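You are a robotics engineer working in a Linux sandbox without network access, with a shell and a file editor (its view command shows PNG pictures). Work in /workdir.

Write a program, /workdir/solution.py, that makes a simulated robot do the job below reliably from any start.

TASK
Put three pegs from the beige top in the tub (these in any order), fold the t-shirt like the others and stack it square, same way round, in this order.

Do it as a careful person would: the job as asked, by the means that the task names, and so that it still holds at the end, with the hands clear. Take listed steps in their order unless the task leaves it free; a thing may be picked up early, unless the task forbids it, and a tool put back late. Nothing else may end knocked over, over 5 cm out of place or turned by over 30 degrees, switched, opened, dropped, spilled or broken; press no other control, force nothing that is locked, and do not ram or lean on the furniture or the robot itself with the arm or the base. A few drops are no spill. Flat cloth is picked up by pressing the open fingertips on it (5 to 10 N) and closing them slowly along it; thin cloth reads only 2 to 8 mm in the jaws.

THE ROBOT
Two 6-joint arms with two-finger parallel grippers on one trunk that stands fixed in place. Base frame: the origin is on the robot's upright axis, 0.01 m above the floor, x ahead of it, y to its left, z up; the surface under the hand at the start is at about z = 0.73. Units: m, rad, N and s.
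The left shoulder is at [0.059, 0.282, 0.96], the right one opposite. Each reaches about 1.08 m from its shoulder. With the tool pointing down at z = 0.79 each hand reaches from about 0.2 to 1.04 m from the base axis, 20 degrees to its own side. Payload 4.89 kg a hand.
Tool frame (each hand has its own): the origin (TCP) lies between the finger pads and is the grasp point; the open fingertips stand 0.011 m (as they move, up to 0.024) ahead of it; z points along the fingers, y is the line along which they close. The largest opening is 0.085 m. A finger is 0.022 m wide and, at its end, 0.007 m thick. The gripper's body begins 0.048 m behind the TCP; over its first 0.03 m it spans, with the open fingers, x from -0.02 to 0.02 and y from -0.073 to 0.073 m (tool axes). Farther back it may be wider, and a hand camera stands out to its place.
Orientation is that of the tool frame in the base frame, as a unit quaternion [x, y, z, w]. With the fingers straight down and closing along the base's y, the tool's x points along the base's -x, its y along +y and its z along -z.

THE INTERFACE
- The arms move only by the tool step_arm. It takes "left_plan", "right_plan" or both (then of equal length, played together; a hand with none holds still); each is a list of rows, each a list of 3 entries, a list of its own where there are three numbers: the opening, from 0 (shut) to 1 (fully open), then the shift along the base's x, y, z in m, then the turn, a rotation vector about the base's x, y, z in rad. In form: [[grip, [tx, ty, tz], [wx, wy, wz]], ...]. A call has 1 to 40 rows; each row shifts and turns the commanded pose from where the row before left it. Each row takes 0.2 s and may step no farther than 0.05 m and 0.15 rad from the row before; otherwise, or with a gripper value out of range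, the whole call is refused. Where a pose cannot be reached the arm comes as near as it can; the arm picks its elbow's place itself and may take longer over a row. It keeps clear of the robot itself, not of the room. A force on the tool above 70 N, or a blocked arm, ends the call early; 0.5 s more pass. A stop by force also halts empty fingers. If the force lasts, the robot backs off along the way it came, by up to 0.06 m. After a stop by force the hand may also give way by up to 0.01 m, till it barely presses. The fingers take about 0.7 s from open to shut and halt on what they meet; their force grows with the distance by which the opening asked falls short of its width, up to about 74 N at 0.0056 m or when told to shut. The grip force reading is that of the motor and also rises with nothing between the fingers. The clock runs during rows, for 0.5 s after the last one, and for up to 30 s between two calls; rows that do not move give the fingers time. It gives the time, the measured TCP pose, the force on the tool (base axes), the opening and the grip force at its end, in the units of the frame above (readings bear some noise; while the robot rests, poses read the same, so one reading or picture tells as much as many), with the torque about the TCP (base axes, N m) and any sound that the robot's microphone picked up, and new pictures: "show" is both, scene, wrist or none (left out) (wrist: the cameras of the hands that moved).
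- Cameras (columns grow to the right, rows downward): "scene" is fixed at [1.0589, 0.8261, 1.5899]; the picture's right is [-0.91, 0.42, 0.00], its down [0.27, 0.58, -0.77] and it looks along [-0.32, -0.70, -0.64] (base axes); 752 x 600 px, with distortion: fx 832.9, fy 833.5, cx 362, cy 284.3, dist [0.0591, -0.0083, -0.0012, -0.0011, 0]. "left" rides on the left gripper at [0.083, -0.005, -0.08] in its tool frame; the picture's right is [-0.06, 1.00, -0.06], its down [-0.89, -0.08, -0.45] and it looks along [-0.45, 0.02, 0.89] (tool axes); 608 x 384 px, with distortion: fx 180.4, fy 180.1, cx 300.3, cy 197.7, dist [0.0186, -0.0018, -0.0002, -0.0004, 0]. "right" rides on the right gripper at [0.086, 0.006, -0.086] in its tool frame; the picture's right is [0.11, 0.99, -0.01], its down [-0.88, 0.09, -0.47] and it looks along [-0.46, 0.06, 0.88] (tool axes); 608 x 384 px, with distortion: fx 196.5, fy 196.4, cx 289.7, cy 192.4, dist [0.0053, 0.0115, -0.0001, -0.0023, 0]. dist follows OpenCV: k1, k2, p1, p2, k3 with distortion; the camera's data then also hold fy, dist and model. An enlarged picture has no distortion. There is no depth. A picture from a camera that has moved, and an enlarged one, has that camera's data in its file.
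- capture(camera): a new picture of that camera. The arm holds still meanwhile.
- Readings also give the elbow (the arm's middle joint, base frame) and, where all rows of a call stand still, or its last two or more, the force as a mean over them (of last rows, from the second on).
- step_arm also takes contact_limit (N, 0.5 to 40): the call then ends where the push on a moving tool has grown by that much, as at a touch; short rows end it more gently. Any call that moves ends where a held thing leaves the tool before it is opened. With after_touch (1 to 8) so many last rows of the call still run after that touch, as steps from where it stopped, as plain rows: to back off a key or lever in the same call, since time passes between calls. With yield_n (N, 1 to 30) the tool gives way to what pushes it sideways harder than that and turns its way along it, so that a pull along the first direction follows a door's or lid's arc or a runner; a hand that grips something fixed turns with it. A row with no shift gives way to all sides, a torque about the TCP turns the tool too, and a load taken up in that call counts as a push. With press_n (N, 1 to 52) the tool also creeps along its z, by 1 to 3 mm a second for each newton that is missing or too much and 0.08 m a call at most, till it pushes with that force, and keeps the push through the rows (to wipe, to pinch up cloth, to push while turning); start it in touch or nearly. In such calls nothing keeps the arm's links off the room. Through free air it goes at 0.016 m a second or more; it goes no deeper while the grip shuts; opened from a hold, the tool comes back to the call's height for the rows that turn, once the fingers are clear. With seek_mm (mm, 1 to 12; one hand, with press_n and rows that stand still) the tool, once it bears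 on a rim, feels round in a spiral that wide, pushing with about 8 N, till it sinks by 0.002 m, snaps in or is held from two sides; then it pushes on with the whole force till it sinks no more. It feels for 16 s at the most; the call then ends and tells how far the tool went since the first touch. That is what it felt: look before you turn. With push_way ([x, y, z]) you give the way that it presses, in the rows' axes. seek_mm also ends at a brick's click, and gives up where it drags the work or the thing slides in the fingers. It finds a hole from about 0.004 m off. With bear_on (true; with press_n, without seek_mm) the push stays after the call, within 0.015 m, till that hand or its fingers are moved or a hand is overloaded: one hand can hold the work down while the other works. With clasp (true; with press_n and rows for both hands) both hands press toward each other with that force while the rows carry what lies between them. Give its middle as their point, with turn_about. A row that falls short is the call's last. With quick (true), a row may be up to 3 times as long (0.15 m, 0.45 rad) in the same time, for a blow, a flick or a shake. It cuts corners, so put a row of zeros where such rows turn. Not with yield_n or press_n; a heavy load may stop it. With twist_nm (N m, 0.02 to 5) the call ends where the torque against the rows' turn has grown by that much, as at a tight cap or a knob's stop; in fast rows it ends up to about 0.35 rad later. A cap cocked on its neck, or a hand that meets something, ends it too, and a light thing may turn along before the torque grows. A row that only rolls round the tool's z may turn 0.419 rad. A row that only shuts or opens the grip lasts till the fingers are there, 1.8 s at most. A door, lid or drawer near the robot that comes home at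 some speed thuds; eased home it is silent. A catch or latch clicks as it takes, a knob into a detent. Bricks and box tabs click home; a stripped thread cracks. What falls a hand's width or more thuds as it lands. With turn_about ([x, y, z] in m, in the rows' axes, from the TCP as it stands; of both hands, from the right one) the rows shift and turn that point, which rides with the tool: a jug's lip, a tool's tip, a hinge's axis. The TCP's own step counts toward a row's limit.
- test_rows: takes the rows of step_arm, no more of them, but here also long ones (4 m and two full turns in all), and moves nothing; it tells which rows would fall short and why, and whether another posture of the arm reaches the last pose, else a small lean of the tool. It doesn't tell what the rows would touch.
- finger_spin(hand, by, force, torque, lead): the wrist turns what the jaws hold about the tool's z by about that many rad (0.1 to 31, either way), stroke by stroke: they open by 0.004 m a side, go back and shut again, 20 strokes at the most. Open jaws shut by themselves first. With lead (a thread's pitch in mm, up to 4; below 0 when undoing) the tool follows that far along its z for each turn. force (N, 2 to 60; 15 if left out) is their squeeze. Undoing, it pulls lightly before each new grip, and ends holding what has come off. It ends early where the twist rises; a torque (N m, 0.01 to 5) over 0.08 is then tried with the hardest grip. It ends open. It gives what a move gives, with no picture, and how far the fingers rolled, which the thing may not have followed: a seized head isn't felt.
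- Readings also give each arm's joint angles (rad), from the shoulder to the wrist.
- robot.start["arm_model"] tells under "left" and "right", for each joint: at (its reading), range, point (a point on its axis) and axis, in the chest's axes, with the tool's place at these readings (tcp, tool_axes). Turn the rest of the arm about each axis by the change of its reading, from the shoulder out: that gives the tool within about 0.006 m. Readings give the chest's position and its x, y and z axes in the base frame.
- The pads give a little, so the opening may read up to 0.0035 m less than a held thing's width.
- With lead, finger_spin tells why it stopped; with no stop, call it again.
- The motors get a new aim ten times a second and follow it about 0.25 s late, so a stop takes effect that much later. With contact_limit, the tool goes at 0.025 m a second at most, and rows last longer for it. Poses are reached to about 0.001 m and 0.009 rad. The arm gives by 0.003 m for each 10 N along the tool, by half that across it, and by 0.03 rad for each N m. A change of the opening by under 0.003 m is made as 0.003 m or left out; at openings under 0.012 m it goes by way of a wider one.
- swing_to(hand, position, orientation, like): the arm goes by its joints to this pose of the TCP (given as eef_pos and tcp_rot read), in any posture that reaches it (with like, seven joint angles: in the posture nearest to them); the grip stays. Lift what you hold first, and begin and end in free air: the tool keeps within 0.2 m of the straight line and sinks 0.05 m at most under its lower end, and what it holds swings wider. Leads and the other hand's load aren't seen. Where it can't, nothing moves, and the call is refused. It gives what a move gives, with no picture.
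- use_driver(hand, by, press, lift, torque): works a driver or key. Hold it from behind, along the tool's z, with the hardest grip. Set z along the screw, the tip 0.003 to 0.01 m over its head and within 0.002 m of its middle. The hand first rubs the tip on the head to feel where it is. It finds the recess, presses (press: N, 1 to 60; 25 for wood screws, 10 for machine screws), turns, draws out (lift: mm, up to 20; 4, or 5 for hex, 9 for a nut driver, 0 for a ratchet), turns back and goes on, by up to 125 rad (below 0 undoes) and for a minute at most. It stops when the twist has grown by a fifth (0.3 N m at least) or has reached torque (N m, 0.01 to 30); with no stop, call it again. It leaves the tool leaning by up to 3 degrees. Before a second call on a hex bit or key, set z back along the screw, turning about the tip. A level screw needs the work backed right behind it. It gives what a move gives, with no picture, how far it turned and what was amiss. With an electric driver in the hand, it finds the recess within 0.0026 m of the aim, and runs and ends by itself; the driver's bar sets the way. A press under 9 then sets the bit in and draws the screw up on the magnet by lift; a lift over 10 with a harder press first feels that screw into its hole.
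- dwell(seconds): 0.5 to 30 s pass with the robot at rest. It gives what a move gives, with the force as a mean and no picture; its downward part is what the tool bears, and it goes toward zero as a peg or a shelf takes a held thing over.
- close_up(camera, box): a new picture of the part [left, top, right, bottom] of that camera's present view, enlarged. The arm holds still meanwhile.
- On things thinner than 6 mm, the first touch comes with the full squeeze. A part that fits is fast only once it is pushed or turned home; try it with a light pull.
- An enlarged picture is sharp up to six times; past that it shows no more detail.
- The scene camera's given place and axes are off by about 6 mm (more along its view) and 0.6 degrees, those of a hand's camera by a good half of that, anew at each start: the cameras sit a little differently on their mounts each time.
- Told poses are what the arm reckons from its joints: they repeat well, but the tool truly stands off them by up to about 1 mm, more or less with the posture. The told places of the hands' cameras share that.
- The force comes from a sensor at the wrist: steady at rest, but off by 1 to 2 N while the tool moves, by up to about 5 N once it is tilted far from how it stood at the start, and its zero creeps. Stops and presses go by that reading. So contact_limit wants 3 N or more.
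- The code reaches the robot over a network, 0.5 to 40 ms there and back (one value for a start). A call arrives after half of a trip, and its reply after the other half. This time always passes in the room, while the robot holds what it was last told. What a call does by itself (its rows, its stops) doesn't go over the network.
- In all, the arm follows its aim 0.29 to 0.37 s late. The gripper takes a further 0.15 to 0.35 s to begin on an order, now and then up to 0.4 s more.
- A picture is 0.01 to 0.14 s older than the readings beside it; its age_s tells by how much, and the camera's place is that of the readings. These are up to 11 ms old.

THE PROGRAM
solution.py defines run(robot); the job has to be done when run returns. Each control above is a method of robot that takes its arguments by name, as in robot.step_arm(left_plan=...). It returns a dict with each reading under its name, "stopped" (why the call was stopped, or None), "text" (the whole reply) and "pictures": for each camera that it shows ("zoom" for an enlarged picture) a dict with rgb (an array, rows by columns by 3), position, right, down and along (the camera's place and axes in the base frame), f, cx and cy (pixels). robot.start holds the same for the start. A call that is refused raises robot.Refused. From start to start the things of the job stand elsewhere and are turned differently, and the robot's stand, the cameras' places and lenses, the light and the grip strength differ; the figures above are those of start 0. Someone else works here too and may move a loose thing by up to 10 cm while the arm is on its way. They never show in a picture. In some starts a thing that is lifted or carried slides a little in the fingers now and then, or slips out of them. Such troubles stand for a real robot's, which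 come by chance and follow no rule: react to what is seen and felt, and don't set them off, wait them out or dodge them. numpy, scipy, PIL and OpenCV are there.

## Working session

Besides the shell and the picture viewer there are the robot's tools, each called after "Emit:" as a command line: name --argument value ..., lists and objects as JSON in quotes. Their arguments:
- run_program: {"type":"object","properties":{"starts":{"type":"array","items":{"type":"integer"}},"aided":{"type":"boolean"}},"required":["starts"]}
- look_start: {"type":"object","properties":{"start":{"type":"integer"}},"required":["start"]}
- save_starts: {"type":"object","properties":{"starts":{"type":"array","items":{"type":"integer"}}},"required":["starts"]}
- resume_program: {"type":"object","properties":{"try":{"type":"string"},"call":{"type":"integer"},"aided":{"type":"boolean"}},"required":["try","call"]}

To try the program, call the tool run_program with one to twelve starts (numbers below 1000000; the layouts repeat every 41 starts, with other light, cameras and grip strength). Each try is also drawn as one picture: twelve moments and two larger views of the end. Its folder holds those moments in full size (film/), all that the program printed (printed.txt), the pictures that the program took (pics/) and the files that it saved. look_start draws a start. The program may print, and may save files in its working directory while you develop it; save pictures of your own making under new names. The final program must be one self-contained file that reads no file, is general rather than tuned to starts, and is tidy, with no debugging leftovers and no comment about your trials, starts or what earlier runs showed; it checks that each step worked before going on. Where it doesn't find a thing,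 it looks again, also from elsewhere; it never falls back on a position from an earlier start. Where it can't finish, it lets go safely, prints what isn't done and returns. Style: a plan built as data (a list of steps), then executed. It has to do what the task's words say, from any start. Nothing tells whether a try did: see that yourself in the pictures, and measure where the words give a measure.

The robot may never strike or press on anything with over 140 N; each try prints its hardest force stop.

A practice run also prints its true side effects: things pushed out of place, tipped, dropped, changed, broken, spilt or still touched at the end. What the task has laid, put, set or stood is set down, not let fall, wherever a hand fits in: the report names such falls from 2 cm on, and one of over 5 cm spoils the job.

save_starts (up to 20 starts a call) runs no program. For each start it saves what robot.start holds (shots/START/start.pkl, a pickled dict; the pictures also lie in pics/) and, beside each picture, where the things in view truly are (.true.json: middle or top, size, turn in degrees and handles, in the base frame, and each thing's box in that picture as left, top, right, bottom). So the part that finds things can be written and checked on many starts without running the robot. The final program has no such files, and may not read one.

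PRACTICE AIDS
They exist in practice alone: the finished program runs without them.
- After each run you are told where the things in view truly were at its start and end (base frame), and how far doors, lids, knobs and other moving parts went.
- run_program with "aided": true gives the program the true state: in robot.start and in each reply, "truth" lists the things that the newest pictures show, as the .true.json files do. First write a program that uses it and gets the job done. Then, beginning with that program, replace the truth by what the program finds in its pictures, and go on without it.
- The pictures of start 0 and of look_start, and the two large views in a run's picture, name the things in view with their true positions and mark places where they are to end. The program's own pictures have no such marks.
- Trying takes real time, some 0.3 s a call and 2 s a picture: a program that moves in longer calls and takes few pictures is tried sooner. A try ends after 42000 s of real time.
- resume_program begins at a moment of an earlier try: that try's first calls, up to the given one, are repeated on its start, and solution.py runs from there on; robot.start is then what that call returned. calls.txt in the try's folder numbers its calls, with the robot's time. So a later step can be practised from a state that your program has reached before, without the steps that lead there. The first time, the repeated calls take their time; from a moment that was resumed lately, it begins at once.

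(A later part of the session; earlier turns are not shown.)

View /workdir/pics/m0.png

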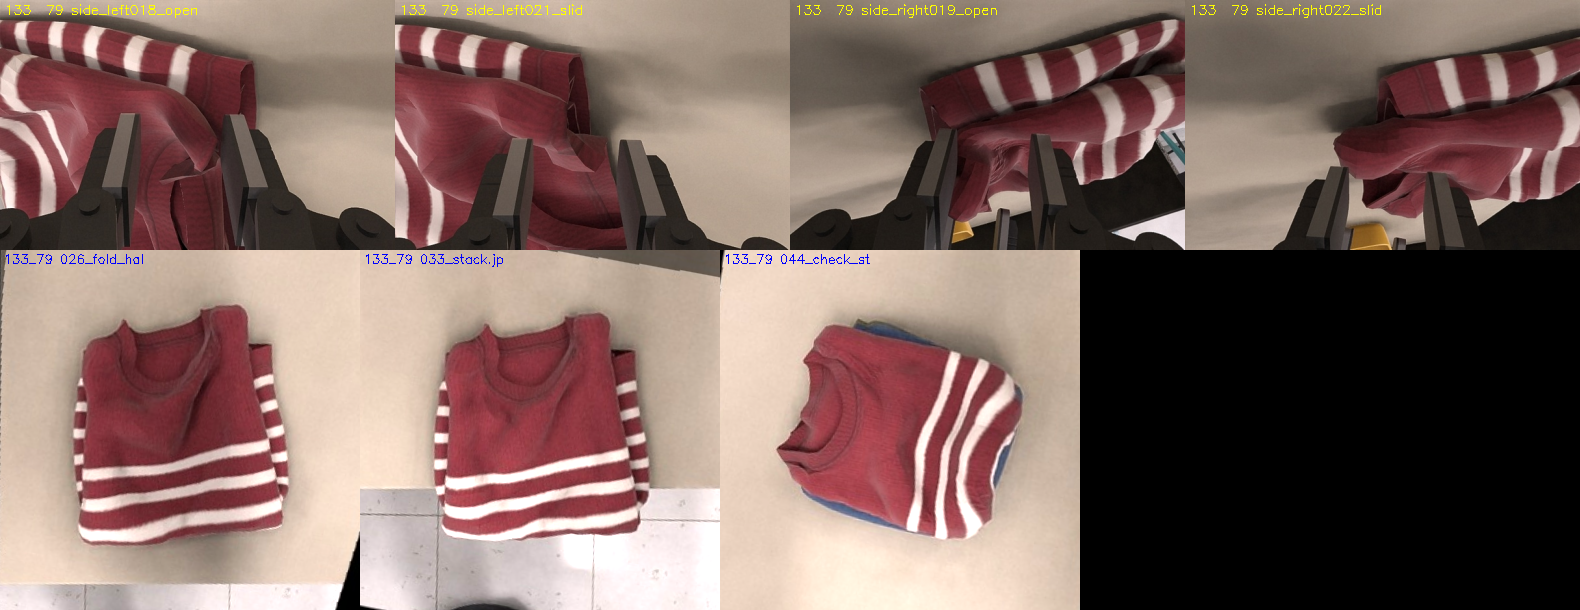

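```bash
cd /workdir && cat src/d_job.py
```

```text
# ---------------------------------------------------------------- the job

PEGS = 3
TUB_HEIGHT = 0.03
PILE_HEIGHT = 0.036
HEM_GRIP = HALF_BODY - 0.02     # each hand holds the hem this far from its middle
CUFF_GRIP = 0.118               # a cuff is taken this far down the shirt, near its top corner
OPEN_CUFF = 0.193               # an open sleeve reaches at least this far from the middle
OPEN_HEM = 0.103                # and an open corner of the hem this far
SLIDE_OFF = 0.035               # opened fingers slide this far to leave the hem
HEM_IN_REACH = 0.205            # for the last fold the hem is drawn this near to the table's edge
OVERHANG = 0.046                # the folded shirt is slid this far over the table's edge
PARTED = 0.05                   # the jaws part this far to leave it on the pile


class Job:
    """What is known of the table and the things on it, and the steps of the work."""

    def __init__(self, robot):
        self.arms = Arms(robot)
        self.z = 0.74           # the table's height, until it has been felt
        self.table = None       # origin on the near edge, u across the table
        self.shirt_at = None    # the middle of the shirt while it lies face up
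        self.tub = None
        self.pile = None
        self.lie = None         # how the shirt lies: origin at its collar or fold, u to its hem
        self.packet = None      # the shirt as far as it is folded

    # ------------------------------------------------------------ looking

    def travel(self, hand, pose, gap=None):
        self.arms.travel(hand, pose, self.z + 0.09, gap)

    def view(self, hand, points, height, zoom=True):
        """A top view of the region round the points, taken from where the hand is."""
        z, centre = self.z + height, (points.min(0) + points.max(0)) / 2
        picture = self.arms.picture(hand, points if zoom else None, z)
        half = np.ptp(points, axis=0).max() / 2 + 0.1
        return TopView(picture, self.arms.mounts[hand], centre, z, half, table=self.table)

    def look(self, points, height=0.003, zoom=True, **wishes):
        """The same, taken from above the points."""
        hand, pose = self.arms.viewpoint(points, self.z + height, **wishes)
        self.travel(hand, pose)
        return self.view(hand, points, height, zoom)

    def find(self, thing, points, height=0.003, **wishes):
        """Looks till a thing shows whole: first where it is expected, then round about."""
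        middle = points.mean(0)
        elsewhere = [Frame(middle, 0).box(-0.2, 0.2, y - 0.25, y + 0.25) for y in (0, 0.2, -0.2)]
        for attempt in range(6):
            view = self.look(points, height, zoom=attempt == 0, **wishes)
            blob = getattr(view, thing)()
            if view.whole(blob):
                return view, blob
            wishes = {"hands": wishes.get("hands", HANDS)}
            if blob is not None:
                points = bounding_box(view.xy[blob], 0.0).corners(0.05)
            elif elsewhere:
                points = elsewhere.pop(0)
        raise Trouble(f"the {thing} cannot be seen")

    def find_tub(self, near, **wishes):
        region = Frame(near, self.table.yaw).box(-0.1, 0.1, -0.1, 0.1)
        view, blob = self.find("tub", region, TUB_HEIGHT, **wishes)
        self.tub = fit_box(view.outline(blob), self.tub.frame.yaw if self.tub else self.table.yaw)
        return view

    def find_pile(self, near):
        region = Frame(near, self.table.yaw).box(-0.14, 0.14, -0.14, 0.14)
        self.pile = fit_pile(*self.find("pile", region, PILE_HEIGHT - 0.006, hands=("right",)))

    def find_edge(self, guess, depth, turns, above):
        region = guess.box(-depth, 0.02, -0.22, 0.22)
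        for rise in (0.26, 0.34, 0.42):
            view = self.look(region, 0, zoom=False, above=above, lowest=rise)
            edge = find_table_edge(view, guess, depth, turns)
            if edge:
                return edge
        raise Trouble("the table's edge cannot be seen")

    def survey(self):
        """Finds the table's edges and height, trues the cameras and finds tub and pile."""
        ahead = Frame((0.83, self.arms.pose("right")[1] + 0.08), 0)
        view, blob = self.find("shirt", ahead.box(-0.26, 0.24, -0.3, 0.3))
        self.shirt_at = view.xy[blob].mean(0)
        hem = Frame((view.xy[blob][:, 0].min(), self.shirt_at[1]), 0)
        turns = np.radians(np.arange(-25, 25.1, 0.5))
        self.table = self.find_edge(hem.moved(0.06), 0.2, turns, hem.at(0.04, 0))
        self.feel_table()
        for hand in HANDS:
            self.true_camera(hand)
        self.table = self.find_edge(self.table.moved(0.04), 0.1, turns / 5, self.table.at(0.04, 0))
        by_wall = self.table.moved(0.25, -0.42, np.pi / 2)
        self.arms.fence = self.find_edge(by_wall, 0.3, [0], self.table.at(0.2, -0.2))
        note("fence", self.table.local(self.arms.fence.origin))
        self.find_pile(self.shirt_at - 0.32 * self.table.v)
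        self.find_tub(self.shirt_at + 0.29 * self.table.v)

    def feel_table(self):
        """Touches a bare spot to learn the table's height."""
        view = self.look(self.table.box(0, 0.2, 0, 0.36), zoom=False)
        room = ndimage.distance_transform_edt(view.bare()) * view.cell
        detour = np.linalg.norm(view.xy - self.table.at(0.05, 0.2), axis=-1)
        spot = view.peak(np.minimum(room, 0.045) - 0.1 * detour)
        hand, (pose,) = handiest(lambda hand: [make_pose(spot, self.z + 0.035, 0)])
        self.travel(hand, pose, gap=0.0)
        if not self.arms.move(hand, shifted(pose, z=-0.07), speed=0.02, contact_limit=4):
            raise Trouble("the table was not felt")
        self.z = self.arms.pose(hand)[2] - 0.001

    def true_camera(self, hand):
        """Looks at one place from four sides to learn how the camera really sits."""
        centre = self.table.at(0.1, 0.08 if hand == "left" else -0.02)
        region = Frame(centre, self.table.yaw).box(-0.07, 0.07, -0.11, 0.11)
        pictures = []
        for yaw, lowest in ((-1.6, 0.24), (-0.5, 0.38), (0.5, 0.2), (1.6, 0.3)):
            self.travel(*self.arms.viewpoint(region, self.z, (hand,), yaws=[yaw * SIDE[hand]], lowest=lowest))
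            pictures.append(self.arms.raw_picture(hand))
        self.arms.mounts[hand].calibrate(pictures, centre, self.z + 0.005, self.table)

    # ------------------------------------------------------------ pegs

    def stow_pegs(self):
        """Lays pegs side by side in the tub till all three show in it."""
        laid = 0
        for _ in range(10):
            inside = find_springs(self.find_tub(self.tub.frame.origin), self.tub)
            note("springs", len(inside), "laid", laid)
            if min(laid, len(inside)) >= PEGS:
                return
            peg = self.loose_peg()
            if peg is None:
                break
            hand = min(HANDS, key=lambda hand: max(length(place - shoulder(hand)[:2])
                                                   for place in (peg.origin, self.tub.frame.origin)))
            taken = self.tub.frame.local(inside)[:, 0]
            slot = max((0.021, 0.0, -0.021), key=lambda u: np.abs(taken - u).min(initial=0.014))
            if self.take_peg(hand, peg) and self.lay_peg(hand, slot):
                laid += 1
        if peg or max(laid, len(inside)) < PEGS:
            raise Trouble("not all three pegs are in the tub")

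    def loose_peg(self):
        """Looks the table over, beginning at the tub, till a peg shows."""
        beside = self.table.moved(0, self.table.local(self.tub.frame.origin)[1])
        for u, v in ((0.1, -0.08), (0.1, 0.08), (0.28, -0.14), (0.3, 0.08), (0.1, -0.28), (0.3, -0.32)):
            view = self.look(beside.moved(u, v).box(-0.11, 0.11, -0.13, 0.13), 0.008)
            pegs = [peg for peg in find_pegs(view, self.tub) if beside.local(peg.origin)[1] < 0.22]
            if pegs:
                return max(pegs, key=lambda peg: length(peg.origin - self.tub.frame.origin))
        return None

    def peg_pose(self, hand, xy, height, yaw):
        yaw = nearest_turn(yaw, -SIDE[hand] * 0.9)
        pose = leaned(hand, make_pose(xy, self.z + 0.06, yaw), heading(yaw), most=0.3)
        pose[2] = self.z + height + FINGER / 2 * np.sin(length(pose[4:]))
        return leaned(hand, pose)

    def take_peg(self, hand, peg):
        """Looks again from close above, then takes the peg; tells whether it is held."""
        for _ in range(3):
            over = leaned(hand, shifted(self.peg_pose(hand, peg.origin, 0, peg.yaw), z=0.09))
            self.travel(hand, over, gap=0.026)
            bars = find_pegs(self.view(hand, peg.box(-0.06, 0.06, -0.08, 0.08), 0.008), self.tub)
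            if not bars:
                return False
            expected = peg.origin
            peg = min(bars, key=lambda bar: length(bar.origin - expected))
            if length(peg.origin - expected) < 0.008:
                break
        if self.jaw_room(peg) < 0.009 and self.jaw_room(peg.moved(0, 0, np.pi / 2)) > OPEN / 2:
            self.draw_peg_clear(hand, peg)
            return False
        grasp = self.peg_pose(hand, peg.origin, 0.003, peg.yaw)
        self.shut_on_peg(hand, grasp, np.clip(2 * self.jaw_room(peg) - 0.006, 0.019, 0.026), 0.007)
        self.arms.move(hand, leaned(hand, shifted(grasp, z=0.042)), speed=0.12)
        return self.holds_peg(hand)

    def jaw_room(self, frame):
        """How far a finger may open along a frame's v before it would land on the tub's rim."""
        u, v = np.abs(frame.local(self.tub.border())).T
        return np.min(v, where=u < FINGER / 2 + 0.002, initial=0.1) - 0.011

    def shut_on_peg(self, hand, grasp, gap, shut):
        self.arms.move(hand, shifted(grasp, z=0.038), gap=gap)
        self.arms.move(hand, grasp, speed=0.025, contact_limit=6)
        if self.arms.pose(hand)[2] < grasp[2] + 0.005:
            self.arms.set_jaws([hand], shut)

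    def draw_peg_clear(self, hand, peg):
        """Takes a peg that lies close along the tub by its ends and draws it away."""
        grasp = self.peg_pose(hand, peg.origin, -0.003, peg.yaw + np.pi / 2)
        self.shut_on_peg(hand, grasp, OPEN, 0.064)
        away = -0.022 * np.sign(peg.local(self.tub.frame.origin)[1]) * peg.v
        self.arms.move(hand, shifted(self.arms.pose(hand), away, 0.001), speed=0.05)
        self.let_go([hand], gap=OPEN)

    def holds_peg(self, hand):
        return 0 < self.arms.asked_gap[hand] < 0.009 < self.arms.gap(hand) < 0.02

    def lay_peg(self, hand, slot):
        """Carries the peg low over the rim and, if the tub is still there, sets it on its floor."""
        for _ in range(4):
            tub = self.tub
            rest = self.peg_pose(hand, tub.frame.at(slot, 0), 0.008, tub.frame.yaw + np.pi / 2)
            over = leaned(hand, shifted(rest, z=0.037))
            self.arms.move(hand, over)
            if not self.holds_peg(hand):
                return False
            view = self.view(hand, tub.corners(0.04), TUB_HEIGHT, zoom=False)
            yellow = view.morph(view.yellow, cv2.MORPH_OPEN, 0.012)
            within = view.area(yellow & view.inside(tub.corners()))
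            astray = view.area(yellow & ~view.inside(tub.corners(0.008)))
            note("yellow", within, astray)
            if within > 0.001 and astray < 0.1 * within:
                self.arms.move(hand, rest, speed=0.025, contact_limit=4)
                if self.arms.pose(hand)[2] < rest[2] + 0.015:
                    self.arms.set_jaws([hand], 0.019)
                    self.arms.move(hand, over, speed=0.12)
                    return True
                self.arms.move(hand, over, speed=0.12)
            self.find_tub(tub.frame.origin, hands=(hand,))
        raise Trouble("a peg could not be set in the tub")

    # ------------------------------------------------------------ handling cloth

    def pinch_pose(self, hand, xy, closing, near_yaw=0.0, dip=0.0):
        """Fingertips on the cloth, the jaws closing along a way; dip lowers the hind finger."""
        yaw = nearest_turn(bearing(closing) + np.pi / 2, near_yaw)
        pose = make_pose(xy, self.z + 0.004, yaw, dip * closing)
        pose = leaned(hand, pose, heading(yaw), span=EASY_STRETCH)
        return leaned(hand, shifted(pose, z=FINGER / 2 * np.sin(length(pose[4:]))), most=1.0)

    def pinch(self, poses, gap, toward):
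        """Scoops up an edge of the cloth with each hand at its pose; tells whether all hold some."""
        empty = list(poses)
        if len(poses) == 1:
            self.travel(empty[0], shifted(poses[empty[0]], z=0.025), gap=gap)
        else:
            for hand in HANDS:
                self.arms.park(hand, self.z + 0.09)
            self.arms.follow({hand: [leaned(hand, shifted(poses[hand], z=0.08))] for hand in HANDS}, gap=gap)
        for force in (6, 8, 10):
            self.arms.follow({hand: [shifted(poses[hand], z=0.006)] for hand in empty})
            self.arms.press_and_shut(empty, force, toward)
            empty = [hand for hand in empty if not self.holds_cloth(hand)]
            if not empty:
                return True
            gap += 0.006
            self.arms.follow({hand: [shifted(pose, z=0.025) for pose in (self.arms.pose(hand), poses[hand])]
                              for hand in empty})
            self.arms.set_jaws(empty, gap)
        self.let_go(list(poses))
        return False

    def holds_cloth(self, *hands):
        return all(self.arms.asked_gap[hand] < 0.001 < self.arms.gap(hand) < 0.015 for hand in hands)

    def let_go(self, hands, slide=None, height=0.005, gap=0.018):
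        """Opens the jaws and rises; a slide at some height off the cloth's edge uncurls that edge."""
        self.arms.set_jaws(hands, gap)
        paths = {}
        for hand in hands:
            off = self.arms.pose(hand)
            if slide is not None:
                off = skimming(leaned(hand, shifted(off, slide)), gap, self.z + height)
            paths[hand] = [off, leaned(hand, shifted(off, z=0.06), most=1.0)]
        self.arms.follow(paths, speed=0.12)

    def slide(self, spot, height, shift):
        """Slides the shirt over the table under the open fingertips."""
        lie = self.lie
        hand, ends = handiest(lambda hand: [self.pinch_pose(hand, xy, lie.v) for xy in (spot, spot + shift)])
        lean = max((pose[4:] for pose in ends), key=length)
        over = make_pose(spot, self.z + height, nearest_turn(lie.yaw, 0), lean)
        self.travel(hand, over, gap=0.07)
        self.arms.move(hand, shifted(over, z=-height - 0.01), speed=0.025, contact_limit=3)
        end = shifted(self.arms.pose(hand), shift)
        self.arms.move(hand, end, leaned(hand, shifted(end, z=0.06)), speed=0.07)
        self.lie = Frame(lie.origin + shift, lie.yaw)

    def comb(self, *ends):
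        """Draws the fingertips along just above the flat shirt, which rolls open a flap lying on it."""
        ends = self.lie.world(ends)
        upright = [make_pose(xy, self.z, nearest_turn(bearing(ends[1] - ends[0]), 0)) for xy in ends]
< truncated lines 290-447 >
...ld, self.hem_fold)):
            for attempt in range(1 if part == self.flap_fold else 4):
                fold = part(side, edge * [1, side])
                if fold is None:
                    break
                if attempt == 3:
                    raise Trouble("the sides do not stay folded")
                self.turn_in(side, *fold)
                edge = self.outline(np.abs(edge[:, 1]).max() + 0.03)
                note("strip", part.__name__, np.round(1000 * spans(edge, (0.04, 0.11, 0.18, 0.26, 0.33))).astype(int).tolist())
        self.packet = fit_folded(self.lie.world(edge), self.lie.yaw)
        self.lie = self.packet.near_end()

    def sleeve_fold(self, side, points):
        """Where and how deeply to take a sleeve that is still out, where to lay it, and how high to go."""
        upper = points[points[:, 0] < 0.19]
        cuff = spans(points, [CUFF_GRIP])[0, 1]
        u, v = (CUFF_GRIP, cuff) if cuff > 0.115 else upper[upper[:, 1].argmax()]
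        if v < 0.11:
            return None
        v = min(v, self.room(self.lie, side, u - 0.025, u + 0.025) - 0.033)
        line = self.pile.width / 2 + (0.012 if side > 0 else 0.0065)
        bite = np.clip(v - HALF_BODY, 0.014, 0.026)
        return (u, v), bite, (u, 2 * line - v + bite), max(v - bite - 0.08, 0.045)

    def flap_fold(self, _side, points):
        """The same for a hem corner that has come only part of the way; it is taken by its very end."""
        end, (_, v) = hem_corner(points)
        if not 0.088 < v < OPEN_HEM:
            return None
        return (end - 0.008, v), 0.036, (end - 0.02, self.pile.width - HALF_BODY + 0.03), 0.005

    def hem_fold(self, _side, points):
        """The same for a hem corner that has not come along with its sleeve."""
        end, (u, v) = hem_corner(points)
        if v < OPEN_HEM:
            return None
        return (u, v), 0.024, (end - 0.025, self.pile.width - HALF_BODY + 0.024), 0.04

    def turn_in(self, side, edge, bite, goal, rise):
        """Scoops up the cloth at a point of its edge and lays it over toward the middle."""
        lie, gap = self.lie, bite + 0.01
        inward = -side * lie.v
        spot = lie.at(edge[0], side * (edge[1] - bite + gap / 2))
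        end = make_pose(lie.at(goal[0], side * goal[1]), self.z + 0.03, lie.yaw, -0.8 * inward)
        hand, (grasp, _) = handiest(lambda hand: [self.pinch_pose(hand, spot, inward, dip=0.05), end])
        note("turn_in", hand, np.round(lie.local(lie.origin + grasp[4:]), 2), np.round(lie.local(lie.origin + leaned(hand, end)[4:]), 2))
        if not self.pinch({hand: grasp}, gap, inward):
            return
        held = self.arms.pose(hand)
        arc = [shifted(held + (end - held) * (1 - cos) / 2, z=rise * sin)
               for cos, sin in heading(np.linspace(0, np.pi, 9)[1:]).T]
        self.arms.move(hand, *[leaned(hand, pose) for pose in arc], speed=0.14)
        self.let_go([hand], 0.045 * inward, 0.012)

    def shoulder_pose(self, hand, grip, frame, u, height, lean=0.0):
        """A grip is how far down the shirt and how far aside the hand holds its shoulder."""
        deeper, v = grip
        pose = make_pose(frame.at(u + (deeper if lean >= 0 else -deeper), v), self.z + height,
                         frame.yaw - SIDE[hand] * np.pi / 2, lean * frame.u - 0.08 * SIDE[hand] * frame.v)
        return leaned(hand, leaned(hand, pose, frame.v, most=0.3 + abs(lean)), frame.u)

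    def carry_shoulders(self, grips, frame, stations):
        """Takes both shoulders through stations (u, height, lean); tells whether they are still held."""
        self.arms.follow({hand: [self.shoulder_pose(hand, grip, frame, *station) for station in stations]
                          for hand, grip in grips.items()}, speed=0.12)
        return self.holds_cloth(*HANDS)

    def take_shoulders(self):
        """Takes the strip by the corners beside its collar and gives each hand's grip."""
        for _ in range(4):
            points = self.lie.world(self.outline(0.12))
            lie = self.lie = fit_folded(points, self.lie.yaw).near_end()
            margin = self.table.local(lie.origin)[0]
            if margin < 0.008:
                self.slide(lie.at(0.24, 0), 0.03, (0.03 - margin) * lie.u)
                continue
            edge = lie.local(points)
            asides = spans(edge, [0.045])[0, ::-1] + [-0.014, 0.014]
            slants = np.clip(spans(edge[:, ::-1], asides)[:, 0] - 0.009, 0, 0.03)
            grips = dict(zip(HANDS, zip(slants, asides)))
            note("grips", grips)
            poses = {hand: self.shoulder_pose(hand, grips[hand], lie, 0.016, 0.006, 0.06) for hand in HANDS}
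            if self.pinch(poses, 0.044, lie.u):
                if self.carry_shoulders(grips, lie, [(0.025, 0.02)]):
                    return grips
                self.let_go(HANDS, -0.02 * lie.u)
        raise Trouble("the shoulders were not caught")

    def fold_half(self):
        """Lays the shoulders over on the hem, by a low way that keeps the sleeves from swinging open.

        Stiff cloth lies longer, trails farther and springs ahead as it is let go, so it is laid short.
        """
        grips = self.take_shoulders()
        taut = (grips["left"][1] - grips["right"][1]) / 2 + 0.002
        grips = {hand: (grips[hand][0], SIDE[hand] * taut) for hand in HANDS}
        hem = self.lie.moved(HEM_IN_REACH - self.table.local(self.lie.origin)[0])
        if not self.carry_shoulders(grips, hem, [(-0.315, 0.03), (-0.255, 0.11), (-0.2, 0.14)]):
            raise Trouble("a shoulder slipped from the fingers")
        trail, aside = self.hem_offset(hem)
        spare = np.clip(self.packet.length - 2 * self.pile.length - 0.014, 0, 0.007)
        hem = hem.moved(min(trail, -0.006 - spare), aside, aside / 0.2)
        self.carry_shoulders(grips, hem, [(-0.122, 0.123, -0.1), (-0.06, 0.087, -0.3),
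                                          (-0.021, 0.054, -0.4), (-0.012, 0.035, -0.4)])
        self.let_go(HANDS, 0.03 * hem.u, 0.04, gap=0.03)
        self.lie = hem.moved(-0.155)
        self.packet = self.look_at_packet()
        if np.abs(np.subtract(self.packet[1:], self.pile[1:])).max() > 0.04:
            raise Trouble("the shirt has not folded to the size of the others")

    def hem_offset(self, expected):
        """Where the middle of the hem lies in a frame; each hand's camera sees the corner on its side."""
        corners = []
        for hand in HANDS:
            view = self.view(hand, expected.box(-0.08, 0.04, -0.1, 0.1), 0.008, zoom=False)
            blob = view.shirt()
            if blob is None:
                return 0.0, 0.0
            points = expected.local(view.outline(blob)) * [1, SIDE[hand]]
            end = spans(points[:, ::-1], [0.04])[0, 1]
            corners.append((end, SIDE[hand] * spans(points, [end - 0.03])[0, 1]))
        note("hem", corners)
        return np.clip(np.mean(corners, 0), -0.025, 0.025)

    def look_at_packet(self):
        region = self.lie.box(-0.03, 0.21, -0.12, 0.12)
        view, blob = self.find("shirt", region, 0.016, hands=("right",), lowest=0.3)
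        packet = fit_folded(view.outline(blob), self.lie.yaw)
        self.lie = packet.near_end()
        note("packet", packet[1:], self.table.local(self.lie.origin), self.lie.yaw - self.table.yaw)
        return packet

    # ------------------------------------------------------------ stacking

    def stacking_ways(self, overhang, skew, pitch, steep):
        """Poses to take the packet by its fold, lift it over the pile, lay it down and leave it.

        The hand is turned by skew against the packet.  It points below the level by pitch
        as it takes hold and by steep as it lets go.  The fold droops over the table's edge,
        so the lower finger lifts it level before the upper one comes down.  The packet hangs
        from the fingers, so it is lowered beyond the pile's collar end and laid back over the
        pile in an arc.  Cloth bulges round the lower finger, so that one stays put as the jaws
        part and is then drawn out along its length.
        """
        def at(frame, u, height, nose_down, back=0.0):
            level = make_pose((0, 0), 0, frame.yaw + skew - np.pi / 2, np.pi / 2 * heading(frame.yaw + skew))
            turned = pose_of(np.zeros(3), Rotation.from_rotvec([*(nose_down * frame.v), 0]) * attitude(level))
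            place = frame.at(u, 0.015 * np.sin(skew)) - back * heading(frame.yaw + skew * np.cos(nose_down))
            return make_pose(place, self.z + height, nearest_turn(turned[3], level[3], 2 * np.pi), turned[4:])

        lie, pile, top = self.lie, self.pile.frame, PILE_HEIGHT
        bite = min(overhang - 0.003 - FINGER / 2 * abs(np.sin(skew)), 0.042)
        end = bite - self.pile.length / 2 - 0.002
        beyond = 0.115 + 0.035 * max(steep - 0.8, 0)
        low, deeper = 0.014 - 0.035 * np.sin(pitch), 0.008 + OPEN / 2 * np.sin(pitch)
        take = [at(lie, bite, 0.12, pitch, bite + 0.02),
                at(lie, bite, low, pitch, bite + 0.02),
                at(lie, bite, low, pitch, -deeper),
                at(lie, bite, 0.004 + OPEN / 2, pitch, -deeper),
                at(lie, bite, 0.014, pitch)]
        lift = [at(lie, bite + 0.02, 0.075, pitch),
                at(lie, bite + 0.05, top + 0.19, pitch),
                at(pile, beyond, top + 0.19, steep - 0.22)]
        lay = [at(pile, beyond, top + 0.12, steep - 0.19),
               at(pile, 0.06, top + 0.102, steep - 0.15),
               at(pile, 0.01, top + 0.078, steep - 0.1),
               at(pile, end + 0.02, top + 0.046, steep),
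               at(pile, end, top + 0.022, steep)]
        ahead, high = end + PARTED / 2 * np.sin(steep), top + 0.022 + PARTED / 2 * max(np.cos(steep), 0.3)
        back, up = (bite + 0.025) * heading(min(steep, 1.3))
        leave = [at(pile, ahead, high, steep),
                 at(pile, ahead, high + up, steep, back),
                 at(pile, ahead, top + 0.15, max(steep, 1.2), back)]
        return take, lift, lay, leave

    def choose_ways(self, overhang):
        """The straightest and most level ways of stacking that the arm can follow."""
        choices = product(np.arange(-3, 3) * 0.15, (0.12, 0.27, 0.42), (0.44, 0.8, 1.1, 1.3, 1.5, 1.65, 1.8))
        for choice in sorted(choices, key=lambda choice: np.abs(choice) @ [1, 1.1, 0.7]):
            ways = self.stacking_ways(overhang, *choice)
            if self.arms.can_follow("right", [pose for way in ways for pose in way]):
                note("choice", choice, overhang)
                return ways
        raise Trouble("the arm cannot bring the shirt to the pile")

    def take_packet(self):
        """Slides the fold out over the table's edge and takes it by its faces; gives the ways on."""
        for _ in range(4):
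            overhang = -self.table.local(self.lie.origin)[0]
            if overhang < 0.025:
                self.slide(self.lie.at(0.08, 0), 0.045, (overhang - OVERHANG) * self.lie.u)
            seen = self.look_at_packet()
            self.lie = seen.frame.moved(seen.length / 2 - max(seen.length, self.packet.length - 0.006))
            overhang = -self.table.local(self.lie.origin)[0]
            if overhang < 0.025:
                continue
            take, *ways_on = self.choose_ways(overhang)
            self.arms.move("right", *take[:2], gap=OPEN)
            self.arms.move("right", *take[2:4], speed=0.06)
            self.arms.set_jaws_on_the_way("right", take[4], 0.02)
            self.arms.set_jaws(["right"], 0)
            if self.holds_cloth("right"):
                return ways_on
            self.arms.set_jaws(["right"], OPEN)
            self.arms.move("right", take[1], take[0])
        raise Trouble("the folded shirt was not caught")

    def stack(self):
        self.find_pile(self.pile.frame.origin)
        lift, lay, leave = self.take_packet()
        self.arms.move("right", *lift, speed=0.14)
        if not self.holds_cloth("right"):
            raise Trouble("the folded shirt slipped from the fingers")
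        self.arms.move("right", *lay, speed=0.08)
        self.arms.set_jaws_on_the_way("right", leave[0], PARTED)
        self.arms.move("right", *leave[1:], speed=0.08)

    def check_stack(self):
        """Sees that the laid shirt is a rectangle with its edges on those of the pile."""
        pile = self.pile
        view, blob = self.find("shirt", pile.corners(0.04), PILE_HEIGHT + 0.018, hands=("right",), lowest=0.3)
        edge = pile.frame.local(view.outline(blob))
        beyond = np.array([-edge.min(0), edge.max(0)]) - [pile.length / 2, pile.width / 2]
        note("result", np.round(fit_folded(edge, 0)[1:], 3), np.round(1000 * beyond.T.ravel()), round(fit_folded(edge, 0).frame.yaw, 2), "pile", np.round(pile[1:], 3))
        laid, filled = fit_folded(edge, 0), view.area(blob) / np.ptp(edge, axis=0).prod()
        jutting = np.abs(laid.frame.local(edge)[:, 1]).max() - laid.width / 2
        if np.abs(beyond).max() > 0.025 or jutting > 0.015 or filled < 0.76:
            raise Trouble("the shirt does not lie square on the pile")
        print(f"The shirt is stacked, its edges within {1000 * np.abs(beyond).max():.0f} mm of the pile's.")

    def stand_clear(self):
        """Sets down on the table whatever is still held and takes the hands away."""
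        arms = self.arms
        held = {hand: arms.pose(hand) for hand in HANDS if self.holds_peg(hand) or self.holds_cloth(hand)}
        if held and self.table:
            shift = max(0.0, *(0.2 - self.table.local(pose[:2])[0] for pose in held.values())) * self.table.u
            ways = {hand: [leaned(hand, shifted(pose, shift, drop)) for drop in (0, self.z + 0.008 - pose[2])]
                    for hand, pose in held.items()}
            arms.follow(ways, contact_limit=5)
            self.let_go(list(held), gap=0.025)
        for hand in HANDS:
            arms.park(hand, self.z + 0.15)


PLAN = [
    ("look the table over", Job.survey),
    ("put the three pegs in the tub", Job.stow_pegs),
    ("open out the shirt's hem", Job.open_hem),
    ("open out its cuffs", Job.open_cuffs),
    ("turn the shirt face down", Job.turn_over),
    ("lay it clear for folding", Job.settle),
    ("spread its sleeves", Job.spread_sleeves),
    ("fold its sides in", Job.fold_sides),
    ("fold the collar over to the hem", Job.fold_half),
    ("stack the shirt on the pile", Job.stack),
    ("make sure that it lies square", Job.check_stack),
]


def run(robot):
    job = Job(robot)
    for index, (_, step) in enumerate(PLAN):
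        try:
            step(job)
        except (Trouble, ValueError, robot.Refused) as trouble:
            print(f"Stopped: {trouble}. Not done: {'; '.join(name for name, _ in PLAN[index:])}.")
            break
    try:
        job.stand_clear()
    except (Trouble, robot.Refused) as trouble:
        print(f"The hands could not be taken clear: {trouble}.")
```

```bash
cd /workdir && cat src/c_arms.py && cat build.py && cat dev/ed.py
```

```text
# ---------------------------------------------------------------- the arms

class Arms:
    """Moves the hands through poses and takes pictures with their cameras."""

    def __init__(self, robot):
        self.robot, self.reading = robot, robot.start
        self.asked_gap = {hand: min(self.gap(hand), OPEN) for hand in HANDS}
        self.mounts = {hand: Mount(self.raw_picture(hand), *self.tool(hand)) for hand in HANDS}
        self.fence = None       # the table's end by the wall; u points away from the wall

    def tool(self, hand):
        return (np.array(self.reading[hand + "_eef_pos"]),
                Rotation.from_quat(self.reading[hand + "_tcp_rot"]))

    def pose(self, hand):
        """Where the hand is; the joints tell which way round the wrist is wound."""
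        pose, joints = pose_of(*self.tool(hand)), self.reading[hand + "_joint angles"]
        pose[3] = nearest_turn(pose[3], SIDE[hand] * (joints[-1] - joints[0]), 2 * np.pi)
        return pose

    def gap(self, hand):
        return self.reading[hand + "_finger_gap"]

    def raw_picture(self, hand):
        return self.robot.capture(camera=hand)["pictures"][hand]

    def picture(self, hand, around=None, z=None):
        """What a hand's camera sees, enlarged round some points if they are given."""
        mount = self.mounts[hand]
        if around is None:
            return mount.corrected(self.raw_picture(hand))
        tcp, rotation = self.tool(hand)
        points = np.column_stack([around, np.full(len(around), z)])
        rays = (rotation.inv().apply(points - tcp) - mount.place) @ mount.axes.T
        pixels = mount.lens["f"] * rays[:, :2] / rays[:, 2:] + [mount.lens["cx"], mount.lens["cy"]]
        full = np.array([mount.columns, mount.rows])
        share = max(((np.ptp(pixels, axis=0) + 24) / full).max(), 0.25)
        if share > 0.85:
            return mount.corrected(self.raw_picture(hand))
        low = np.clip((pixels.min(0) + pixels.max(0) - share * full) / 2, 0, (1 - share) * full)
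        box = [int(edge) for edge in (*low, *(low + share * full))]
        return mount.corrected(self.robot.close_up(camera=hand, box=box)["pictures"]["zoom"])

    def _play(self, rows, **options):
        """Plays rows; tells whether a touch that was asked for ended them."""
        self.reading = self.robot.step_arm(**{hand + "_plan": rows[hand] for hand in rows}, **options)
        reason = self.reading["stopped"] or ""
        touched = "as was asked" in reason
        if reason and not touched and "left the tool" not in reason:
            raise Trouble("an arm met something in its way")
        return touched

    def _row(self, hand, shift=(0, 0, 0), turn=(0, 0, 0)):
        return [float(np.clip(self.asked_gap[hand] / OPEN, 0, 1)),
                [float(x) for x in shift], [float(x) for x in turn]]

    def _rows(self, hand, track):
        return [self._row(hand, tcp_of(b) - tcp_of(a), (attitude(b) * attitude(a).inv()).as_rotvec())
                for a, b in zip(track, track[1:])]

    def clear_of_wall(self, hand, tip, fingers):
        pan, out, _ = arm_shape(hand, tip, fingers)
        outermost = shoulder(hand)[:2] + (np.maximum(out, UPPER_ARM) * heading(pan)).T
        return self.fence is None or self.fence.local(outermost)[..., 0] > WALL_MARGIN

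    def can_follow(self, hand, poses):
        if not all(self.clear_of_wall(hand, pose[:3], fingers_of(pose)) for pose in poses):
            return False
        rows = self._rows(hand, [*np.linspace(self.pose(hand), poses[0], 6), *poses[1:]])
        return "fall short" not in self.robot.test_rows(**{hand + "_plan": rows})["text"]

    def follow(self, paths, speed=0.22, gap=None, **options):
        """Takes the hands in step through their poses; tells whether a touch ended the move."""
        hands, goals = list(paths), np.array(list(zip(*paths.values())))
        if gap is not None:
            self.asked_gap.update({hand: gap for hand in hands})
        while len(goals):
            track, legs = [np.array([self.pose(hand) for hand in hands])], [0]
            for leg, goal in enumerate(goals):
                shift = max(length(way[:3]) for way in goal - track[-1])
                turn = max(abs(way[3]) + length(way[4:]) for way in goal - track[-1])
                count = 1 + int(max(shift / (speed * ROW_TIME), turn / ROW_TURN))
                track.extend(np.linspace(track[-1], goal, count + 1)[1:])
                legs += [leg] * (count - 1) + [leg + 1]
            track = np.array(track[:MOST_ROWS + 1])
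            rows = {hand: self._rows(hand, track[:, i]) for i, hand in enumerate(hands)}
            if self._play(rows, **options):
                return True
            off = np.linalg.norm(track[..., :3] - [self.pose(hand)[:3] for hand in hands], axis=-1).max(1)
            if self.reading["stopped"]:     # what was held is gone: the move goes on
                goals = goals[legs[off.argmin()]:]
            elif off[-1] > 0.012:           # a pose is out of reach: on to the next one
                goals = goals[legs[max(off.argmin() - 1, 0)] + 1:]
            else:
                goals = goals[legs[len(track) - 1]:]
        return False

    def move(self, hand, *poses, **options):
        return self.follow({hand: poses}, **options)

    def set_jaws(self, hands, gap):
        self.asked_gap.update({hand: gap for hand in hands})
        self._play({hand: [self._row(hand)] for hand in hands})

    def set_jaws_on_the_way(self, hand, pose, gap):
        """Opens or shuts the jaws in step with a short move, so that one finger can stay where it is."""
        rows = [self._row(hand), *self._rows(hand, np.linspace(self.pose(hand), pose, 7))]
        for index, row in enumerate(rows):
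            row[0] = float(np.interp(index + 2, (0, len(rows)), (row[0], gap / OPEN)))
        self.asked_gap[hand] = gap
        self._play({hand: rows})

    def press_and_shut(self, hands, force, toward):
        """Presses the open fingertips down; the finger on one side stays put and the other comes to it."""
        rows = {}
        for hand in hands:
            rows[hand] = [self._row(hand)] * 5
            opening = self.asked_gap[hand]
            gaps, step = np.linspace(opening, 0, int(opening / 0.006) + 2, retstep=True)
            for gap in gaps[1:]:
                self.asked_gap[hand] = gap
                rows[hand].append(self._row(hand, (*(-step / 2 * toward), 0)))
            rows[hand] += [self._row(hand)] * 5
        self._play(rows, press_n=force, push_way=[0, 0, -1])

    def travel(self, hand, pose, clear_z, gap=None):
        """Takes one hand to a pose by a way no lower than clear_z, the other standing aside."""
        self.park(OTHER[hand], clear_z)
        self._hop(hand, pose, clear_z, gap)

    def park(self, hand, clear_z):
        rest = make_pose((0.5, {"left": 0.46, "right": -0.4}[hand]), 1.06, -SIDE[hand] * 0.8)
        if length(self.pose(hand)[:3] - rest[:3]) > 0.02:
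            self._hop(hand, rest, clear_z, None)

    def _hop(self, hand, pose, clear_z, gap):
        ends = (self.pose(hand), pose)
        raised = [leaned(hand, shifted(end, z=clear_z - end[2])) for end in ends if end[2] < clear_z - 0.005]
        self.move(hand, *raised, pose, gap=gap)

    def viewpoint(self, points, z, hands=HANDS, above=None, yaws=None, lowest=0.2):
        """The hand and pose from which all points show, as nearly from above as can be."""
        middle = np.mean(points, 0)
        above = middle if above is None else above
        rings = np.vstack([middle + share * (points - middle) for share in (1, 0.87, 0.74)])
        targets = np.column_stack([rings, np.full(len(rings), z)])
        best = (np.inf, None, None)
        for hand in hands:
            mount = self.mounts[hand]
            toward = Frame(above, bearing(above - shoulder(hand)[:2]))
            back, aside, height = (grid.ravel() for grid in np.meshgrid(
                np.arange(-0.03, 0.31, 0.03), [-0.05, 0, 0.05], np.arange(lowest, 0.58, 0.035)))
            eyes = np.column_stack([toward.at(-back, aside), z + height])
            price = 2 * np.hypot(back, aside) / height + height
            now = self.pose(hand)
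            for yaw, out, over in product(np.radians(np.arange(-120, 121, 30)) if yaws is None else yaws,
                                          (-0.15, 0, 0.15, 0.3, 0.45), (-0.17, 0, 0.17)):
                lean = out * toward.u + over * toward.v
                tool = attitude(make_pose((0, 0), 0, yaw, lean)).as_matrix()
                tips = eyes + tool @ ([0, 0, TIP] - mount.place)
                hidden = ~mount.shows((targets - eyes[:, None]) @ tool @ mount.axes.T, 10)
                cost = (price + 3 * hidden.sum(1) + 0.2 * np.linalg.norm(tips - now[:3], axis=1)
                        + 0.03 * abs(yaw - now[3]) + 0.1 * length(lean))
                cost[~((stretch(hand, tips, tool[:, 2]) < STRETCH - 0.01) & (tips[:, 2] > z + 0.085)
                       & self.clear_of_wall(hand, tips, tool[:, 2]))] = np.inf
                if cost.min() < best[0]:
                    tip = tips[cost.argmin()]
                    best = (cost.min(), hand, make_pose(tip, tip[2], yaw, lean))
        if best[1] is None:
            raise Trouble("no hand can get a view of the work")
        return best[1:]
import sys,pickle,glob
# build.py final | build.py "variants dict by start" [snap] [extra files]
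src=''.join(open(f).read() for f in sorted(glob.glob('/workdir/src/*.py')))
if sys.argv[1]=='final': src=''.join(l for l in src.splitlines(True) if not l.lstrip().startswith('note('))
else:
    V=eval(sys.argv[1]); V2={pickle.load(open(f'/workdir/shots/{i}/start.pkl','rb'))['pictures']['scene']['f']:v for i,v in V.items()}
    assert len(V2)==len(V)
    src+=f'\nVARIANTS={V2!r}\nSNAP={len(sys.argv)>2 and sys.argv[2]=="1"}\n'+open('/workdir/dev/hooks.py').read()+''.join(open(f).read() for f in sys.argv[3:])
open('/workdir/solution.py','w').write(src); compile(src,'solution.py','exec')
def sub(f,a,b):
    s=open(f).read(); assert s.count(a)==1,(f,a,s.count(a)); open(f,'w').write(s.replace(a,b))
def between(f,a,b,new):
    s=open(f).read(); i=s.index(a); j=s.index(b,i) if b else len(s); open(f,'w').write(s[:i]+new+s[j:])
G,S,A,J=['/workdir/src/'+n for n in ('a_geom.py','b_see.py','c_arms.py','d_job.py')]
```

```bash
cd /workdir && sed -n 286,452p src/d_job.py
```

```text
        """Draws the fingertips along just above the flat shirt, which rolls open a flap lying on it."""
        ends = self.lie.world(ends)
        upright = [make_pose(xy, self.z, nearest_turn(bearing(ends[1] - ends[0]), 0)) for xy in ends]
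        hand, poses = handiest(lambda hand: [leaned(hand, pose, span=EASY_STRETCH) for pose in upright])
        first, last = (skimming(pose, 0.012, self.z + 0.0082) for pose in poses)
        self.travel(hand, shifted(first, z=0.03), gap=0.012)
        self.arms.move(hand, first, last, leaned(hand, shifted(last, z=0.06)), speed=0.1)

    def comb_cuff(self, side, begin, end):
        end = min(end, self.room(self.lie, side, 0.08, 0.15) - 0.02)
        self.comb((0.108, side * begin), (0.115, side * end))

    def room(self, frame, side, near, far):
        """How far the table is free of tub and pile to one side of a frame's u axis."""
        u, v = frame.local(np.vstack([self.tub.border(), self.pile.border()])).T
        return np.min(side * v, where=(u > near) & (u < far) & (side * v > 0), initial=0.3)

    def free_range(self, frame):
        """How far the spread shirt may shift to the right and to the left of a frame."""
        parts = ((0.03, 0.14, CUFF_TOP[1]), (0.14, 0.19, 0.2), (0.19, 0.4, HALF_BODY + 0.02))
        return [side * min(self.room(frame, side, near, far) - half for near, far, half in parts)
                for side in (-1, 1)]

    # ------------------------------------------------------------ turning the shirt over

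    def look_at_front(self):
        """Finds how the shirt lies face up, slides it in from the table's edge and gives its outline."""
        for attempt in range(4):
            region = Frame(self.shirt_at, self.table.yaw).box(-0.22, 0.2, -0.24, 0.24)
            view, blob = self.find("shirt", region, above=self.shirt_at - 0.1 * self.table.u)
            self.shirt_at, points = view.xy[blob].mean(0), view.outline(blob)
            self.lie = fit_shirt(view, blob, across_stripes(view, blob, self.table.yaw + np.pi), 0.035)
            margin = self.table.local(points)[:, 0].min()
            note("hem margin", margin)
            if margin > 0.012 or attempt == 3:
                return self.lie.local(points)
            self.slide(self.lie.at(0.15, 0), 0.025, (0.03 - margin) * self.table.u)

    def open_hem(self):
        """Combs out a corner of the hem that lies turned over."""
        corners = np.array([(SHIRT_LENGTH, -HALF_BODY), (SHIRT_LENGTH, HALF_BODY)])
        for _ in range(4):
            edge = self.look_at_front()
            folds = [edge[np.linalg.norm(edge - corner, axis=1).argmin()] for corner in corners]
            corner, fold = max(zip(corners, folds), key=lambda pair: length(pair[0] - pair[1]))
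            depth = length(corner - fold)
            note("corner", depth)
            if depth < 0.028:
                return
            out = (corner - fold) / depth
            self.comb(fold - (depth + 0.025) * out, corner + 0.015 * out)
        raise Trouble("the hem does not lie open")

    def open_cuffs(self):
        """Combs out a cuff that lies turned over; a whole sleeve falls open as the shirt is lifted."""
        edge = self.look_at_front()
        for side, _ in product((1, -1), range(2)):
            folds = spans(edge * [1, side], [0.085, 0.11])[:, 1]
            if folds.min() > 0.142 and folds.max() < OPEN_CUFF:
                note("front cuff", side, folds)
                self.comb_cuff(side, 2 * folds.min() - CUFF_TOP[1] - 0.017, 0.21)
                edge = self.look_at_front()

    def take_hem(self):
        """Lifts the hem a little with a hand near each of its corners."""
        for _ in range(4):
            edge, lie = self.look_at_front(), self.lie
            poses = {}
            for hand in HANDS:
                v = -SIDE[hand] * HEM_GRIP
                spot = lie.at(spans(edge[:, ::-1], [v])[0, 1] - 0.005, v)
                poses[hand] = self.pinch_pose(hand, spot, -lie.u, -SIDE[hand] * np.pi / 2, dip=0.06)
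            if self.pinch(poses, 0.03, -lie.u):
                self.arms.follow({hand: [shifted(poses[hand], z=0.07)] for hand in HANDS}, speed=0.15)
                if self.holds_cloth(*HANDS):
                    return
                back = {hand: [shifted(poses[hand], 0.02 * lie.u, 0.012)] for hand in HANDS}
                self.arms.follow(back, speed=0.1)
                self.let_go(HANDS, SLIDE_OFF * lie.u)
        raise Trouble("the hem was not caught")

    def lane(self):
        """Where to lay the turned shirt: between pile and tub, near both arms."""
        lane = self.table.moved(0.025, self.table.local(self.shirt_at)[1])
        right, left = self.free_range(lane)
        note("lane", right, left)
        return lane.moved(0, max(left - 0.035, min(left - 0.01, (left + right) / 2)))

    def turn_over(self):
        """Hangs the shirt by its hem before the table's edge and draws it back on, face down."""
        def at(hand, u, height):
            place, yaw = lane.at(u, SIDE[hand] * HEM_GRIP), lane.yaw - SIDE[hand] * np.pi / 2
            return leaned(hand, make_pose(place, self.z + height, yaw))

        def through(stations, speed):
            self.arms.follow({hand: [at(hand, *station) for station in stations] for hand in HANDS}, speed)

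        self.take_hem()
        lane, end = self.lane(), SHIRT_LENGTH - 0.028
        while end > 0.2 and not all(reaches(hand, at(hand, end + SLIDE_OFF, 0.02)) for hand in HANDS):
            end -= 0.005
        through([(0.055, 0.15), (0.025, 0.3), (-0.105, 0.37), (-0.095, 0.22)], 0.2)
        through([(0.025, 0.2), (0.155, 0.124), (end - 0.03, 0.03), (end, 0.016)], 0.08)
        self.let_go(HANDS, SLIDE_OFF * lane.u)
        self.lie = lane.moved(end + 0.028 - SHIRT_LENGTH)

    def look_at_back(self):
        """Finds how the turned shirt lies and gives its outline; only its front has stripes."""
        view, blob = self.find("shirt", self.lie.world(OUTLINE * [1.15, 1.1] - [0.03, 0]))
        self.lie = fit_shirt(view, blob, self.lie.yaw, 0.4)
        if view.red[view.inside(self.lie.box(0.08, SHIRT_LENGTH, -HALF_BODY, HALF_BODY))].mean() < 0.8:
            raise Trouble("the shirt does not lie spread on its face")
        return self.lie.local(view.outline(blob))

    def settle(self):
        """Slides the shirt till it lies clear of the table's edge, the tub and the pile."""
        for attempt in range(3):
            edge, lie = self.look_at_back(), self.lie
            margin = self.table.local(lie.at(0, np.array([-0.06, 0.06])))[:, 0].min()
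            right, left = self.free_range(lie.moved(max(0.02 - margin, 0)))
            ahead = 0.025 - margin if margin < 0.008 else 0.0
            aside = min(left - 0.01, (left + right) / 2) if min(left, -right) < 0.005 else 0.0
            note("settle margin", margin, right, left)
            shift = ahead * lie.u + np.clip(aside, -0.04, 0.04) * lie.v
            if length(shift) < 0.012 or attempt == 2:
                return edge
            self.slide(lie.at(0.175, 0) + 0.07 * shift / length(shift), 0.015, shift)

    def spread_sleeves(self):
        """Combs open the cuffs that have flopped over; one that lies underneath is left as it is."""
        edge = self.look_at_back()
        for side in (1, -1):
            for reach in (0.145, 0.21, 0.21):
                note("cuff", side, spans(edge * [1, side], [0.11, 0.135])[:, 1])
                if (spans(edge * [1, side], [0.11, 0.135])[:, 1] > [OPEN_CUFF, OPEN_CUFF - 0.015]).all():
                    break
                before = self.lie
                self.comb_cuff(side, 0.1, reach)
                edge = self.look_at_back()
                dragged = side * before.local(self.lie.at(0.11, 0))[1]
                note("dragged", dragged)
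                if dragged > 0.015:
                    edge = self.settle()
                    break

    # ------------------------------------------------------------ folding

    def outline(self, half_width):
        """The outline of the shirt at its full length, in the frame it lies in."""
        view, blob = self.find("shirt", self.lie.box(-0.03, 0.39, -half_width, half_width), 0.008,
                               above=self.lie.at(0.16, 0), lowest=0.3)
        edge = self.lie.local(view.outline(blob))
        hem = edge[edge[:, 0] > 0.3, 1]
        if not hem.min(initial=0) < 0 < hem.max(initial=0):
            raise Trouble("the shirt no longer lies straight")
        return edge

    def fold_sides(self):
        """Turns in whatever lies beyond the fold lines, and looks after each move."""
        edge = self.outline(CUFF_TOP[1] + 0.03)
        for side, part in product((1, -1), (self.sleeve_fold, self.flap_fold, self.hem_fold)):
            for attempt in range(1 if part == self.flap_fold else 4):
                fold = part(side, edge * [1, side])
                if fold is None:
                    break
                if attempt == 3:
                    raise Trouble("the sides do not stay folded")
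```

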